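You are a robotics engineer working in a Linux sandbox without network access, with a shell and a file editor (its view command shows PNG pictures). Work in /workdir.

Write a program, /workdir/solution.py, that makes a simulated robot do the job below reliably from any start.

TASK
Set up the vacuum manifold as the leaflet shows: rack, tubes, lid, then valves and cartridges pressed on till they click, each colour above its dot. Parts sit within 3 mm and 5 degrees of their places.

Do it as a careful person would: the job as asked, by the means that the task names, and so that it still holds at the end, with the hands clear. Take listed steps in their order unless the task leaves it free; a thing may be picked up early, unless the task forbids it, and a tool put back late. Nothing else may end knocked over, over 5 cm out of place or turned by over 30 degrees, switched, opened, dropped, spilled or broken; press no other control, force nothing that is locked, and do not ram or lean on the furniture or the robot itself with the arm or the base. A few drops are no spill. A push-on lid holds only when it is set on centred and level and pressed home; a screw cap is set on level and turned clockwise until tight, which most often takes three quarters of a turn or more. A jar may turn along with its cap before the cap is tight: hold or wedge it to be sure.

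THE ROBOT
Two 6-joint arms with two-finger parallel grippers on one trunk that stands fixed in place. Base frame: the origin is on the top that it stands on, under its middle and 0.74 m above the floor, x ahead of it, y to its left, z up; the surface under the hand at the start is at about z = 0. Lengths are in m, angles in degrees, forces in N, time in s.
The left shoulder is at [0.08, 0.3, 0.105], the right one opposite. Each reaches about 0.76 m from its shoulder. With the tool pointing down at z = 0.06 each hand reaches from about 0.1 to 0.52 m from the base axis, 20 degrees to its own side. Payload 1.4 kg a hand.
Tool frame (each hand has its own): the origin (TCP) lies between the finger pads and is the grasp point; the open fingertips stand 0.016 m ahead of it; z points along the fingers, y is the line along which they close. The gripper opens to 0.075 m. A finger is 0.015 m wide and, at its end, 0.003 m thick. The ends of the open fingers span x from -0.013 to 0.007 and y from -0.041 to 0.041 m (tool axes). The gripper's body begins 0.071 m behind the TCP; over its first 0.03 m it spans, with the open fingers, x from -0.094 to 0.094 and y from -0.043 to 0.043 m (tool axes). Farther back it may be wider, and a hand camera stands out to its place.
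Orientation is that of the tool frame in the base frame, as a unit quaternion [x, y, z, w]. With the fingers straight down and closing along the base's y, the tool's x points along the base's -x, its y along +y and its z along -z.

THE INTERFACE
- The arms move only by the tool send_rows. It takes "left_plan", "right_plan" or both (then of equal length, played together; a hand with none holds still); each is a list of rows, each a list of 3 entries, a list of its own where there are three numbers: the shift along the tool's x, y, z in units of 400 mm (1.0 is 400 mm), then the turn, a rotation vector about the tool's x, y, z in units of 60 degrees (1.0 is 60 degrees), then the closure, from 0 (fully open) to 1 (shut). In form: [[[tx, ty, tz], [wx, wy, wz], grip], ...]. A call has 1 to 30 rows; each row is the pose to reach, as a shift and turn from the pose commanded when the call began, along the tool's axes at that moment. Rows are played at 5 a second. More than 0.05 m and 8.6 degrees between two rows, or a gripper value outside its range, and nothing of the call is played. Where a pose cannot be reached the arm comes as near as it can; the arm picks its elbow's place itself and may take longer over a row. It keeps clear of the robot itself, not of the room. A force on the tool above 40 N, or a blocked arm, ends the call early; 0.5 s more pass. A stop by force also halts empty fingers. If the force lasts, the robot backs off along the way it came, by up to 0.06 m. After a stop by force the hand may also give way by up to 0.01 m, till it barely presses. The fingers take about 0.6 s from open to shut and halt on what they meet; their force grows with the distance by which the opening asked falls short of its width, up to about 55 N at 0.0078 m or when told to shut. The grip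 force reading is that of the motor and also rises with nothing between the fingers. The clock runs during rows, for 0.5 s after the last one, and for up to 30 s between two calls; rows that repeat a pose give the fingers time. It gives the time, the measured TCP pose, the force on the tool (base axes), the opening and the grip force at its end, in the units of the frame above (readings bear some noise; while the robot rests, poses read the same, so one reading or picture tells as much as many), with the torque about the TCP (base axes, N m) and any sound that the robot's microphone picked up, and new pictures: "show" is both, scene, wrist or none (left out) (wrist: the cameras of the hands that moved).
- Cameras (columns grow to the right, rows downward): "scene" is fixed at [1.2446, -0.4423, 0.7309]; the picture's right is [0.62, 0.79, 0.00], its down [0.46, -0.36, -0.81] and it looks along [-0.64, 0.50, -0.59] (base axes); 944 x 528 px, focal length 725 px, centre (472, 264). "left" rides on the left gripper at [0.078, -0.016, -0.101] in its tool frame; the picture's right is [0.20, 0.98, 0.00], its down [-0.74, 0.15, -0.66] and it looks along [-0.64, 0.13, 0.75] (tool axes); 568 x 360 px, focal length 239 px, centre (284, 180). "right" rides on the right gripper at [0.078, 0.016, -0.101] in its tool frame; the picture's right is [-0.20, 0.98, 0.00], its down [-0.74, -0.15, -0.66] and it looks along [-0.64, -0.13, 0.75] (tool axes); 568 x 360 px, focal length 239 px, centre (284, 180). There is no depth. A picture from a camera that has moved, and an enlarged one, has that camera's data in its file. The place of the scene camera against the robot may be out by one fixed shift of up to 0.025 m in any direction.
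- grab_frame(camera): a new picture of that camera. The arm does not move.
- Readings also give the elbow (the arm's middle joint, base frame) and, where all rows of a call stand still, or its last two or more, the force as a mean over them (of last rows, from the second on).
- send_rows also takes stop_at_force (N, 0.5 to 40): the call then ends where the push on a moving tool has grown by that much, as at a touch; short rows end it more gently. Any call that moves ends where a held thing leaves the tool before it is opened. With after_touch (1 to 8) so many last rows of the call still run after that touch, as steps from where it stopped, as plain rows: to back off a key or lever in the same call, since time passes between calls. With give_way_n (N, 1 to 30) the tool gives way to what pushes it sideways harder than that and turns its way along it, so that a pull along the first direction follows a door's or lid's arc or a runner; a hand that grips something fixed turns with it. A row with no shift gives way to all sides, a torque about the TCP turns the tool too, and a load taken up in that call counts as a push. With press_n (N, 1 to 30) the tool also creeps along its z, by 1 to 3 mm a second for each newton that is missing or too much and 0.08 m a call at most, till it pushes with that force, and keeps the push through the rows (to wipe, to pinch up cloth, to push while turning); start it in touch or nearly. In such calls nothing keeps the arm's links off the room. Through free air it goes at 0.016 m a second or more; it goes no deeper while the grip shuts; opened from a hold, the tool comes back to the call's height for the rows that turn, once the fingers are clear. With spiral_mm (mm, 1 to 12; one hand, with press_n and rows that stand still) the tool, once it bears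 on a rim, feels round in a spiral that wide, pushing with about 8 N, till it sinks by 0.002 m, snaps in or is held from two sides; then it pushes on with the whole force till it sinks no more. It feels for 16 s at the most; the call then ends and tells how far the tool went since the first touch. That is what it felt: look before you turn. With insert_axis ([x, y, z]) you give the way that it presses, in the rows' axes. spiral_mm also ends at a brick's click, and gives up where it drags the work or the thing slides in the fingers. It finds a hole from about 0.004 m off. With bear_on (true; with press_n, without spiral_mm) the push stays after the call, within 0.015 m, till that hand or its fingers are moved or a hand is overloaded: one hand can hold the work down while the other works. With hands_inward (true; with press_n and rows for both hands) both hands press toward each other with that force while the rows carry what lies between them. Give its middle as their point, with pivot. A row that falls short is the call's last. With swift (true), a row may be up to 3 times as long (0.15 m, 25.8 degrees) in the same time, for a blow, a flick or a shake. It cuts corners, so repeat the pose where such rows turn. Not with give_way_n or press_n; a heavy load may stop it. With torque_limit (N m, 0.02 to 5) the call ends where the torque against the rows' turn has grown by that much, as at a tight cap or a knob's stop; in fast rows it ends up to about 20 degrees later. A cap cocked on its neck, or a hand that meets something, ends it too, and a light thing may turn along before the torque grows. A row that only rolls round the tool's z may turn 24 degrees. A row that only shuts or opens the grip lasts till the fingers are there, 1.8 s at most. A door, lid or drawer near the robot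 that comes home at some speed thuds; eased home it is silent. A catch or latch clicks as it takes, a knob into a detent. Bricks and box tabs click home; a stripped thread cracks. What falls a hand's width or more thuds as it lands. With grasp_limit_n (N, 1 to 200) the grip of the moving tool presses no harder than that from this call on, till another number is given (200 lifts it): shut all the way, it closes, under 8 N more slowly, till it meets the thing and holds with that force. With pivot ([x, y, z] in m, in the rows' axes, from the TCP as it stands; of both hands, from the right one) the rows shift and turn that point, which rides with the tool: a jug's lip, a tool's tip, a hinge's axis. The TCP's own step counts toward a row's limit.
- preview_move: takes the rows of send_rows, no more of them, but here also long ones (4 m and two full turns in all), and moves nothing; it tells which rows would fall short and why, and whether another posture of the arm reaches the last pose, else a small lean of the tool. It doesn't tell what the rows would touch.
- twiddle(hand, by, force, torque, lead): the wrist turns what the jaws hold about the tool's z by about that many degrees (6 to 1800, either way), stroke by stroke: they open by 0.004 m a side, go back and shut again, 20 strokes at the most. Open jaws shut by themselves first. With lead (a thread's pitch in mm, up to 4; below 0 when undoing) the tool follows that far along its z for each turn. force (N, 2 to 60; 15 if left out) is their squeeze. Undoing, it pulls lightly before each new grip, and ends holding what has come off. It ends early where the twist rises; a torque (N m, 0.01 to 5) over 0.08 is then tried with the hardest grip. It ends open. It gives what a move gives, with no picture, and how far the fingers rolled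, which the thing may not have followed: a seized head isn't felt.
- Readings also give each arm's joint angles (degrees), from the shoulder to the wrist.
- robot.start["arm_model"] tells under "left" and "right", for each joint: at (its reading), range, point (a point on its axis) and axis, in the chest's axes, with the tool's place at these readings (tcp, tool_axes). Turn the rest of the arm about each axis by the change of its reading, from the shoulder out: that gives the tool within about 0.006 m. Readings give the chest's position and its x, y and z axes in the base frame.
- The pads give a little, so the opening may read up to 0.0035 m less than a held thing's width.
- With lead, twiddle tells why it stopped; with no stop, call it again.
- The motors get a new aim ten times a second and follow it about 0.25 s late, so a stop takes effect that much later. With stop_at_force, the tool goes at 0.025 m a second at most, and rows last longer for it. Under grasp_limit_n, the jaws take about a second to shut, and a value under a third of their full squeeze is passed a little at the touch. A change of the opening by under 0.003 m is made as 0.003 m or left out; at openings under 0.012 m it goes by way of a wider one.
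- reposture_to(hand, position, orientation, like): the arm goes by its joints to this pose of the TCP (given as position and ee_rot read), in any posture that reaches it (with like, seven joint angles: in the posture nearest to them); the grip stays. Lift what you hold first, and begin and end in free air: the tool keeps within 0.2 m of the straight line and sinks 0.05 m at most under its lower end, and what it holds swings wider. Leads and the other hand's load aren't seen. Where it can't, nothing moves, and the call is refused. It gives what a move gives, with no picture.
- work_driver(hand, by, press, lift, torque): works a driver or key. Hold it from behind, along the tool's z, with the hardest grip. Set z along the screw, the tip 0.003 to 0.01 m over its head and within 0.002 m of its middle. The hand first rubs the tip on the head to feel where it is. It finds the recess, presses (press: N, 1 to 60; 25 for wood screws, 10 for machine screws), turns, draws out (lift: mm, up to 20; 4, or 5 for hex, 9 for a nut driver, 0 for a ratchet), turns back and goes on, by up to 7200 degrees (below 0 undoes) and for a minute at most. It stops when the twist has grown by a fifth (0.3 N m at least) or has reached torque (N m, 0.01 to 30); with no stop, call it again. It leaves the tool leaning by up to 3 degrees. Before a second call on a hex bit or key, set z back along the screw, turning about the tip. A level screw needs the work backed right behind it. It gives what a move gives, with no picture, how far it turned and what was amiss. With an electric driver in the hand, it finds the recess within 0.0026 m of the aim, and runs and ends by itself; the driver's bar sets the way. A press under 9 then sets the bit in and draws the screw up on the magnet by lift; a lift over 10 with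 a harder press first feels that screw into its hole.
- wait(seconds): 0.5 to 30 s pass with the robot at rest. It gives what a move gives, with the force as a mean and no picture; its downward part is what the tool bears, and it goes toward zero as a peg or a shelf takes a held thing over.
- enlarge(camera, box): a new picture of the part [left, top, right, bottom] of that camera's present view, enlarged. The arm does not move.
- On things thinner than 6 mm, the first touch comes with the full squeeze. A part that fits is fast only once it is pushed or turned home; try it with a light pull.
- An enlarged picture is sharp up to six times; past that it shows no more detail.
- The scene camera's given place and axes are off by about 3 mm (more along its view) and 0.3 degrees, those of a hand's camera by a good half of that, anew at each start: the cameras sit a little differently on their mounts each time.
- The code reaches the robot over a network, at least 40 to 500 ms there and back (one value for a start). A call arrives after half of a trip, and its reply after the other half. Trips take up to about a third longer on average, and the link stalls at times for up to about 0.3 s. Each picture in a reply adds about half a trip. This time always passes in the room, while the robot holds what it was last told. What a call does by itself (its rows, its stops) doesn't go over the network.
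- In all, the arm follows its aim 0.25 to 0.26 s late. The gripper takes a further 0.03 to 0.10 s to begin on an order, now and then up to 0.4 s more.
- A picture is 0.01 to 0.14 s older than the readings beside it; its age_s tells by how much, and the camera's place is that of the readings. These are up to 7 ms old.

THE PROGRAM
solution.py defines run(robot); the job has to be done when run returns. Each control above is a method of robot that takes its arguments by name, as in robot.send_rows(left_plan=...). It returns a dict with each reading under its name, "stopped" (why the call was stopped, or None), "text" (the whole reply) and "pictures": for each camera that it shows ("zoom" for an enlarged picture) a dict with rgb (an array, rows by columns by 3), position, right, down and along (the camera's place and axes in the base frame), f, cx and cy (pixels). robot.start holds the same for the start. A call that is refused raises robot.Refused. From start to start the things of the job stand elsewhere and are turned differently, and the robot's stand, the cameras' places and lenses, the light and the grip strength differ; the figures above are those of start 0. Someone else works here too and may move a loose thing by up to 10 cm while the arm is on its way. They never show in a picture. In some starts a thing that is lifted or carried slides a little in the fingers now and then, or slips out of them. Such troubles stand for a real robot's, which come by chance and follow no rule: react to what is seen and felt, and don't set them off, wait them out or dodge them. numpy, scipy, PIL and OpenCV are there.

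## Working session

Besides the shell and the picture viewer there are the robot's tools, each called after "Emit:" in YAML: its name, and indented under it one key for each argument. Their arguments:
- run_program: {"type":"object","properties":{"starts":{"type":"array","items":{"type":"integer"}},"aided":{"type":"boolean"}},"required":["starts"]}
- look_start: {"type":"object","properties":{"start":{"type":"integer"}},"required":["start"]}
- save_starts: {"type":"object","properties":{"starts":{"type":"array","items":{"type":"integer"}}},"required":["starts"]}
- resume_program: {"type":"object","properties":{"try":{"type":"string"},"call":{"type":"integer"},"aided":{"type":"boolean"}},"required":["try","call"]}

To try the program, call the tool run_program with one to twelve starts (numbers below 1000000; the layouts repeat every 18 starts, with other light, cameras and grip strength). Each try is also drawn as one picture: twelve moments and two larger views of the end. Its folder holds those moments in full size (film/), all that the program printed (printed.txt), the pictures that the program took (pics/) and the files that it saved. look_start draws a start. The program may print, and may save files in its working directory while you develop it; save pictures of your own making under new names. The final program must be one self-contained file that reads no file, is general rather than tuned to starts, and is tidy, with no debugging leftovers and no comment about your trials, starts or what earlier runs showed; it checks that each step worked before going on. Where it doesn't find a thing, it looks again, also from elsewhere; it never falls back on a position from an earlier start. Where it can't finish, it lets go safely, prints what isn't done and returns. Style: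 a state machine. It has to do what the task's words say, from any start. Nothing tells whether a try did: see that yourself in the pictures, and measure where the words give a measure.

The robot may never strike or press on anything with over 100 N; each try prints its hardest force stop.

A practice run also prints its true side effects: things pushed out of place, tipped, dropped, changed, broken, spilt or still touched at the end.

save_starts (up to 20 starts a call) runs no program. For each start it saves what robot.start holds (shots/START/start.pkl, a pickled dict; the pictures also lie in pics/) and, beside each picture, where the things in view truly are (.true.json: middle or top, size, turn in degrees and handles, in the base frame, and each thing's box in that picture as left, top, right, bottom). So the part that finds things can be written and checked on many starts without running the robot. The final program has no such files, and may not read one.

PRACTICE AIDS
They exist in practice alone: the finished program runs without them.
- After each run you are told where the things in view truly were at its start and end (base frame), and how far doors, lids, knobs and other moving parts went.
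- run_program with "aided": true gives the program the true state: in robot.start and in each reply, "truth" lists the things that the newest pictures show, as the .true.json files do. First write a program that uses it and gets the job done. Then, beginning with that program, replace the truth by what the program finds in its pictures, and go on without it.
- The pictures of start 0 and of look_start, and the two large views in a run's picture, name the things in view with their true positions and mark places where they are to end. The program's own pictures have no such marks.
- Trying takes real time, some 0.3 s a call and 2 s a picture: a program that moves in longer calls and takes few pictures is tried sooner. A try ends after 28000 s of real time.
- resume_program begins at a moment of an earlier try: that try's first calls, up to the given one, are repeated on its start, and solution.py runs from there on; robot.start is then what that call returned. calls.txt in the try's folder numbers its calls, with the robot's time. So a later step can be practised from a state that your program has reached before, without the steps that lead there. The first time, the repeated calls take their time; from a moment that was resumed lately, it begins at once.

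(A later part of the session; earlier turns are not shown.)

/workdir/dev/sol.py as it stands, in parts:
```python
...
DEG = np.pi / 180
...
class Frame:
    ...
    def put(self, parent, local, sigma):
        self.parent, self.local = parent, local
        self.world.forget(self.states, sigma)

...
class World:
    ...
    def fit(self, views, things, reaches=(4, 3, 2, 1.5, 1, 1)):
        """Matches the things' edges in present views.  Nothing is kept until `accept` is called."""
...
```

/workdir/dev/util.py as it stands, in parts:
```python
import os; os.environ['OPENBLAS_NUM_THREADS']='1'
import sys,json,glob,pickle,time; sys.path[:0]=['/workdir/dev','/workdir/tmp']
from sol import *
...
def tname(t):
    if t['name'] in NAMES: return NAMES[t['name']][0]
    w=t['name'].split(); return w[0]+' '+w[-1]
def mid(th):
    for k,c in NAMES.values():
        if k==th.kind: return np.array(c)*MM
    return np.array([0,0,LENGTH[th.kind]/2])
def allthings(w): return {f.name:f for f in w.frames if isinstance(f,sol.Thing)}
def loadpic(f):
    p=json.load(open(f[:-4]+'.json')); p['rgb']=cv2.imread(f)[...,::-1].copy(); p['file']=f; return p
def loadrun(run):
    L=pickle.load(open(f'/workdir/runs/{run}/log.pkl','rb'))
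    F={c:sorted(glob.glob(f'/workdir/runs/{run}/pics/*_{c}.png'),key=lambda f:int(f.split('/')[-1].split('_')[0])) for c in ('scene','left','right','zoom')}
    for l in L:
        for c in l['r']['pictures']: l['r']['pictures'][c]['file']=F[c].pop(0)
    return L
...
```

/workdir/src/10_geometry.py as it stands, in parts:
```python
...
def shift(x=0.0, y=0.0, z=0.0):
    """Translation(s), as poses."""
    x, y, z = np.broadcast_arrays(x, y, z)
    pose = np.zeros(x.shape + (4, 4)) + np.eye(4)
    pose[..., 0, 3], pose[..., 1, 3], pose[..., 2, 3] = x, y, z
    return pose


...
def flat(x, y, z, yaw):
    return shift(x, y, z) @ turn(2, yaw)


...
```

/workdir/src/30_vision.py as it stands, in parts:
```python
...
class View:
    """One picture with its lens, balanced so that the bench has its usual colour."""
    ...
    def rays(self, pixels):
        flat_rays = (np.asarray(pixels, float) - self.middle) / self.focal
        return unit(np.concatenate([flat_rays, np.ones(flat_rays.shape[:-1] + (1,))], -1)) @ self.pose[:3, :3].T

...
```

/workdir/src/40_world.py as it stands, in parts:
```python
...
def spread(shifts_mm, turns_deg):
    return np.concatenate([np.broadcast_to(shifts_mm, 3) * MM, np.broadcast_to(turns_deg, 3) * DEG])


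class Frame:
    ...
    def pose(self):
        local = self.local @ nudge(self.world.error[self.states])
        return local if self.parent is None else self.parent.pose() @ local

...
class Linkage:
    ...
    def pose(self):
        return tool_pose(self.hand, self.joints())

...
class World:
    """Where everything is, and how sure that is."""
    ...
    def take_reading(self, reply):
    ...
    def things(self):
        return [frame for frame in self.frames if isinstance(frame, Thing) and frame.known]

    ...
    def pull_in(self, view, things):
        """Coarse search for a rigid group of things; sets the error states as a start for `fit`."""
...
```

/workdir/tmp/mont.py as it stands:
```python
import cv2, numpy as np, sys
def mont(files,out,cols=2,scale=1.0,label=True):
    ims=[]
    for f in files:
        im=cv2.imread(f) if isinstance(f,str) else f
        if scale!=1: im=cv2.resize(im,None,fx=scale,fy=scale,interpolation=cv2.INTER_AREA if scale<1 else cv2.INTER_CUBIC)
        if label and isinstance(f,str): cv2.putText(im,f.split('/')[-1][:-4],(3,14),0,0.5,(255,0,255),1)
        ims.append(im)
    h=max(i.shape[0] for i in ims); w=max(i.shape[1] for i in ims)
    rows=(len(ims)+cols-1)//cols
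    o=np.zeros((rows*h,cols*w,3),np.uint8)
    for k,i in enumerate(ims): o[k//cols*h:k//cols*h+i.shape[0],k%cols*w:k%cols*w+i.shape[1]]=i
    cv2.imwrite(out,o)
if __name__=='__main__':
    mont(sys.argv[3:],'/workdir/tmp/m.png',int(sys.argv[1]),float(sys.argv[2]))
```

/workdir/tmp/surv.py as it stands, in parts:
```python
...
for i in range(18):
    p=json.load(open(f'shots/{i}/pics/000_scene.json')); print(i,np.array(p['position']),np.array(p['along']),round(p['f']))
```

View /workdir/tmp/m.png

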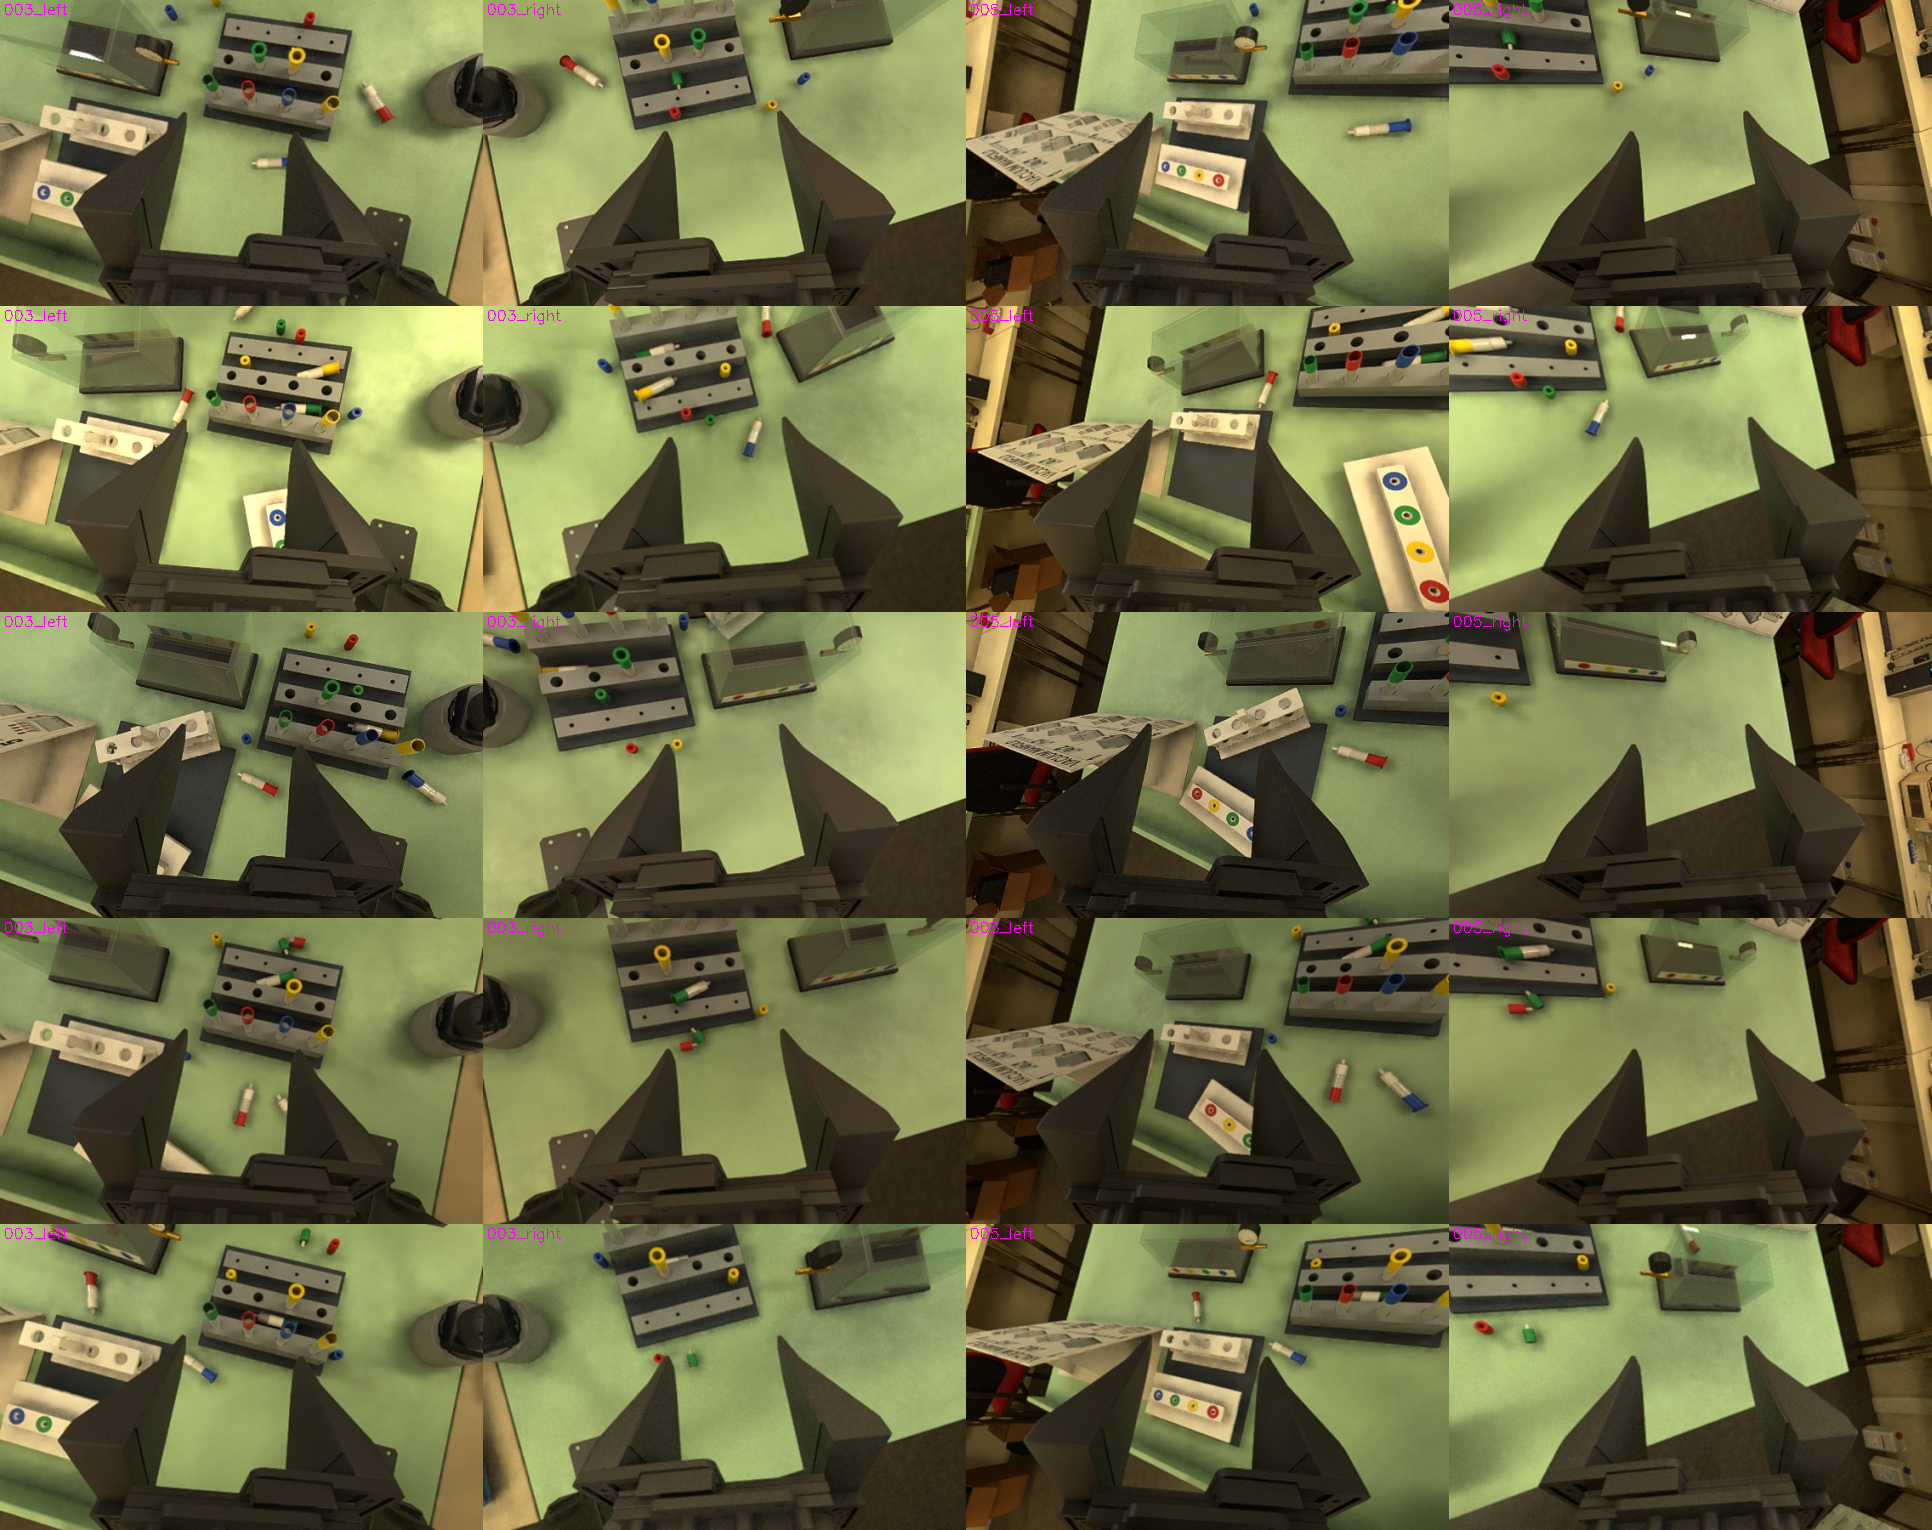

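```bash
cd /workdir && python3 tmp/mont.py 2 1 runs/006_start{23,35,27,25}/pics/005_scene.png runs/006_start{23,35}/pics/004_zoom.png
```

```text
(no output)
```

View /workdir/tmp/m.png

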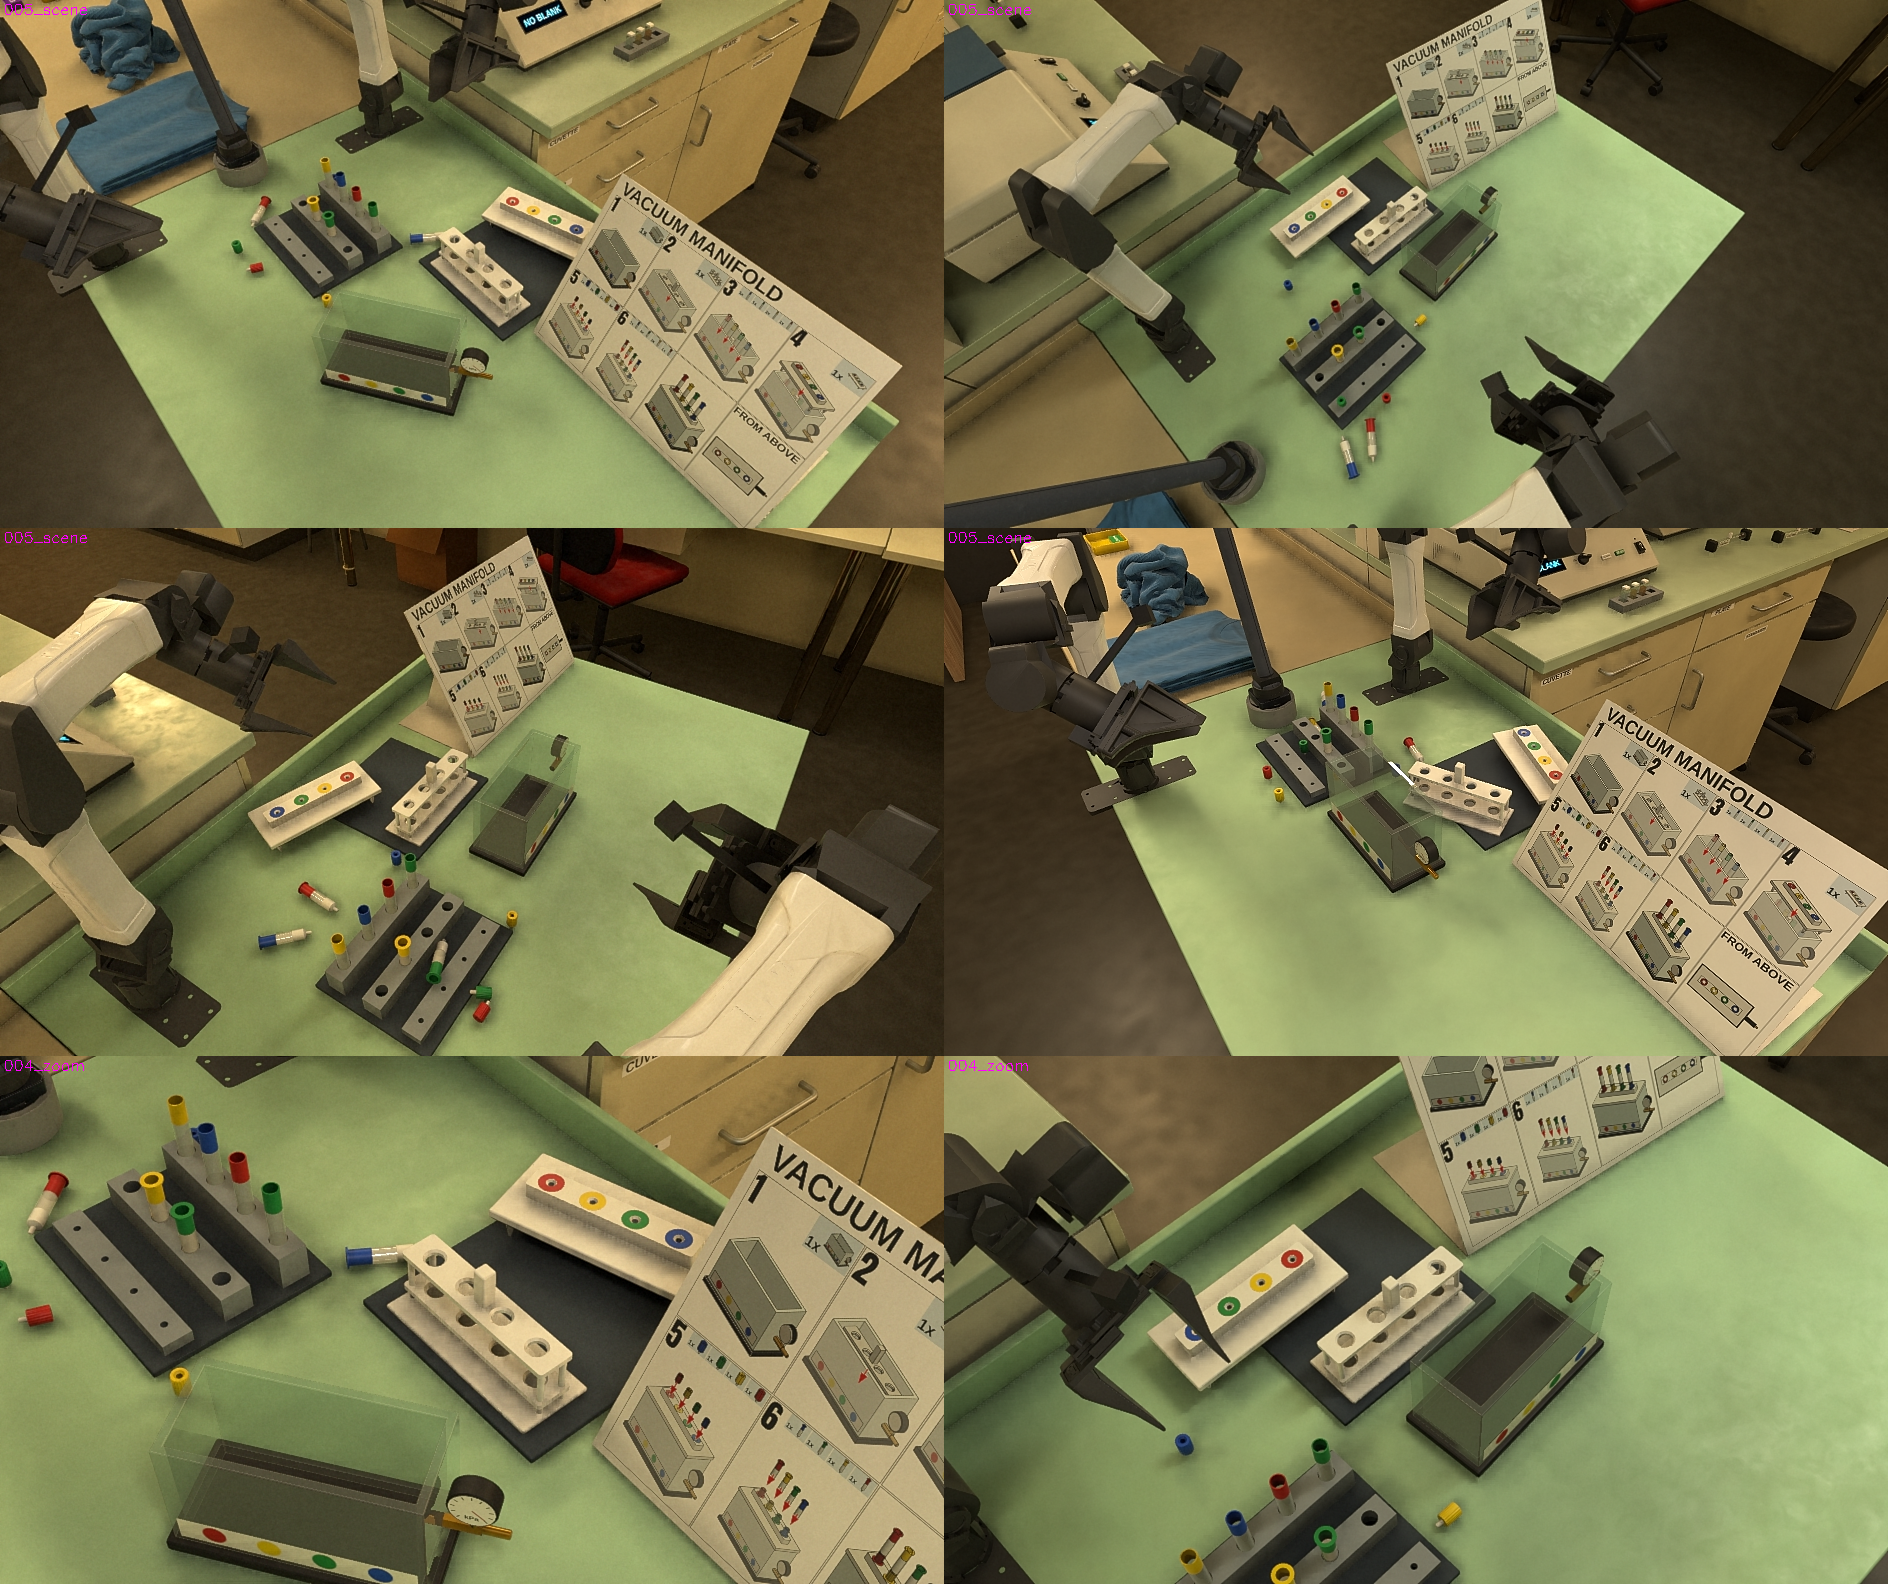

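```bash
cd /workdir && python3 tmp/mont.py 4 0.8 $(ls runs/003_start[12]/pics/*zoom.png | grep -v -e 003_zoom -e 004_zoom | head -16); cat runs/006_start23/pics/005_left.json; cat > tmp/tri.py <<'EOF'
import sys; sys.path.insert(0,'/workdir/dev')
from util import *
def reg(run,idx=-2,cam='scene'):
    L=loadrun(run); st=L[0]['r']; w=World(st); A=allthings(w)
    for t in st['truth']:
        th=A[tname(t)]
        if t['tilt']>0: continue
        P=flat(*t['centre'],t['yaw']*DEG)@shift(*-mid(th)); P[2,3]=round(P[2,3]/0.004)*0.004
        th.put(None,P,spread((.3,.3,.01),(.01,.01,.3))); th.known=True
    w.take_reading(L[idx]['r']); v=View(cam,loadpic(L[idx]['r']['pictures'][cam]['file'])); w.pull_in(v,w.things()); p,t=w.fit([v],w.things(),(6,4,3,2,2,1.5,1,1)); print(sum(t.values()),v.pose[:3,3]-st['pictures']['scene']['position']); return v
V=[reg(f'006_start{n}') for n in (23,27,35)]
def tri(px):
    A=np.zeros((3,3));b=np.zeros(3)
    for v,p in zip(V,px):
        if p is None: continue
        d=v.rays(p); M=np.eye(3)-np.outer(d,d); A+=M; b+=M@v.pose[:3,3]
    return np.linalg.solve(A,b)*1000
for px in ([(624,173),(404,83),(442,62)],[(901,366),(528,8),None],[(535,333),(470,225),(488,192)],[None,(574,132),(613,113)],[None,(399,193),(440,143)],[(458,84),None,(135,319)],[None,(809,203),(800,212)]): print(tri(px))
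v=V[0]
for p in [(880,444),(898,420),(470,130),(210,527),(152,196)]:
    d=v.rays(p); print(p,[(v.pose[:3,3]+d*(z-v.pose[2,3])/d[2])*1000 for z in (0,0.05)])
EOF
python3 tmp/tri.py
```

```text
{"position": [0.3299, 0.2478, 0.4088], "right": [-0.8648, -0.2041, -0.4588], "down": [-0.1708, 0.9788, -0.1135], "along": [0.4722, -0.0198, -0.8812], "f": 238.6, "cx": 284.0, "cy": 180.0, "age_s": 0.099}[695. 928.] [0.01 0.01 0.02]
[367. 525.] [-0.    0.01  0.  ]
[391. 544.] [-0.    0.    0.01]
[694.93 322.87 275.34]
[1107.91  298.89  275.46]
[687.55 179.08  12.78]
[1010.67  108.01   81.69]
[686.87 348.01  35.55]
[ -80.19  607.22 -113.12]
[1140.6  -358.11    5.48]
(880, 444) [array([1151.8 ,  423.12,    0.  ]), array([1149.45,  381.46,   50.  ])]
(898, 420) [array([1149.87,  480.64,    0.  ]), array([1147.63,  435.73,   50.  ])]
(470, 130) [array([194.3 , 450.56,  -0.  ]), array([246.06, 407.34,  50.  ])]
(210, 527) [array([ 636.91, -372.57,    0.  ]), array([ 663.65, -369.27,   50.  ])]
(152, 196) [array([ -49.37, -173.47,   -0.  ]), array([  16.15, -181.42,   50.  ])]
```

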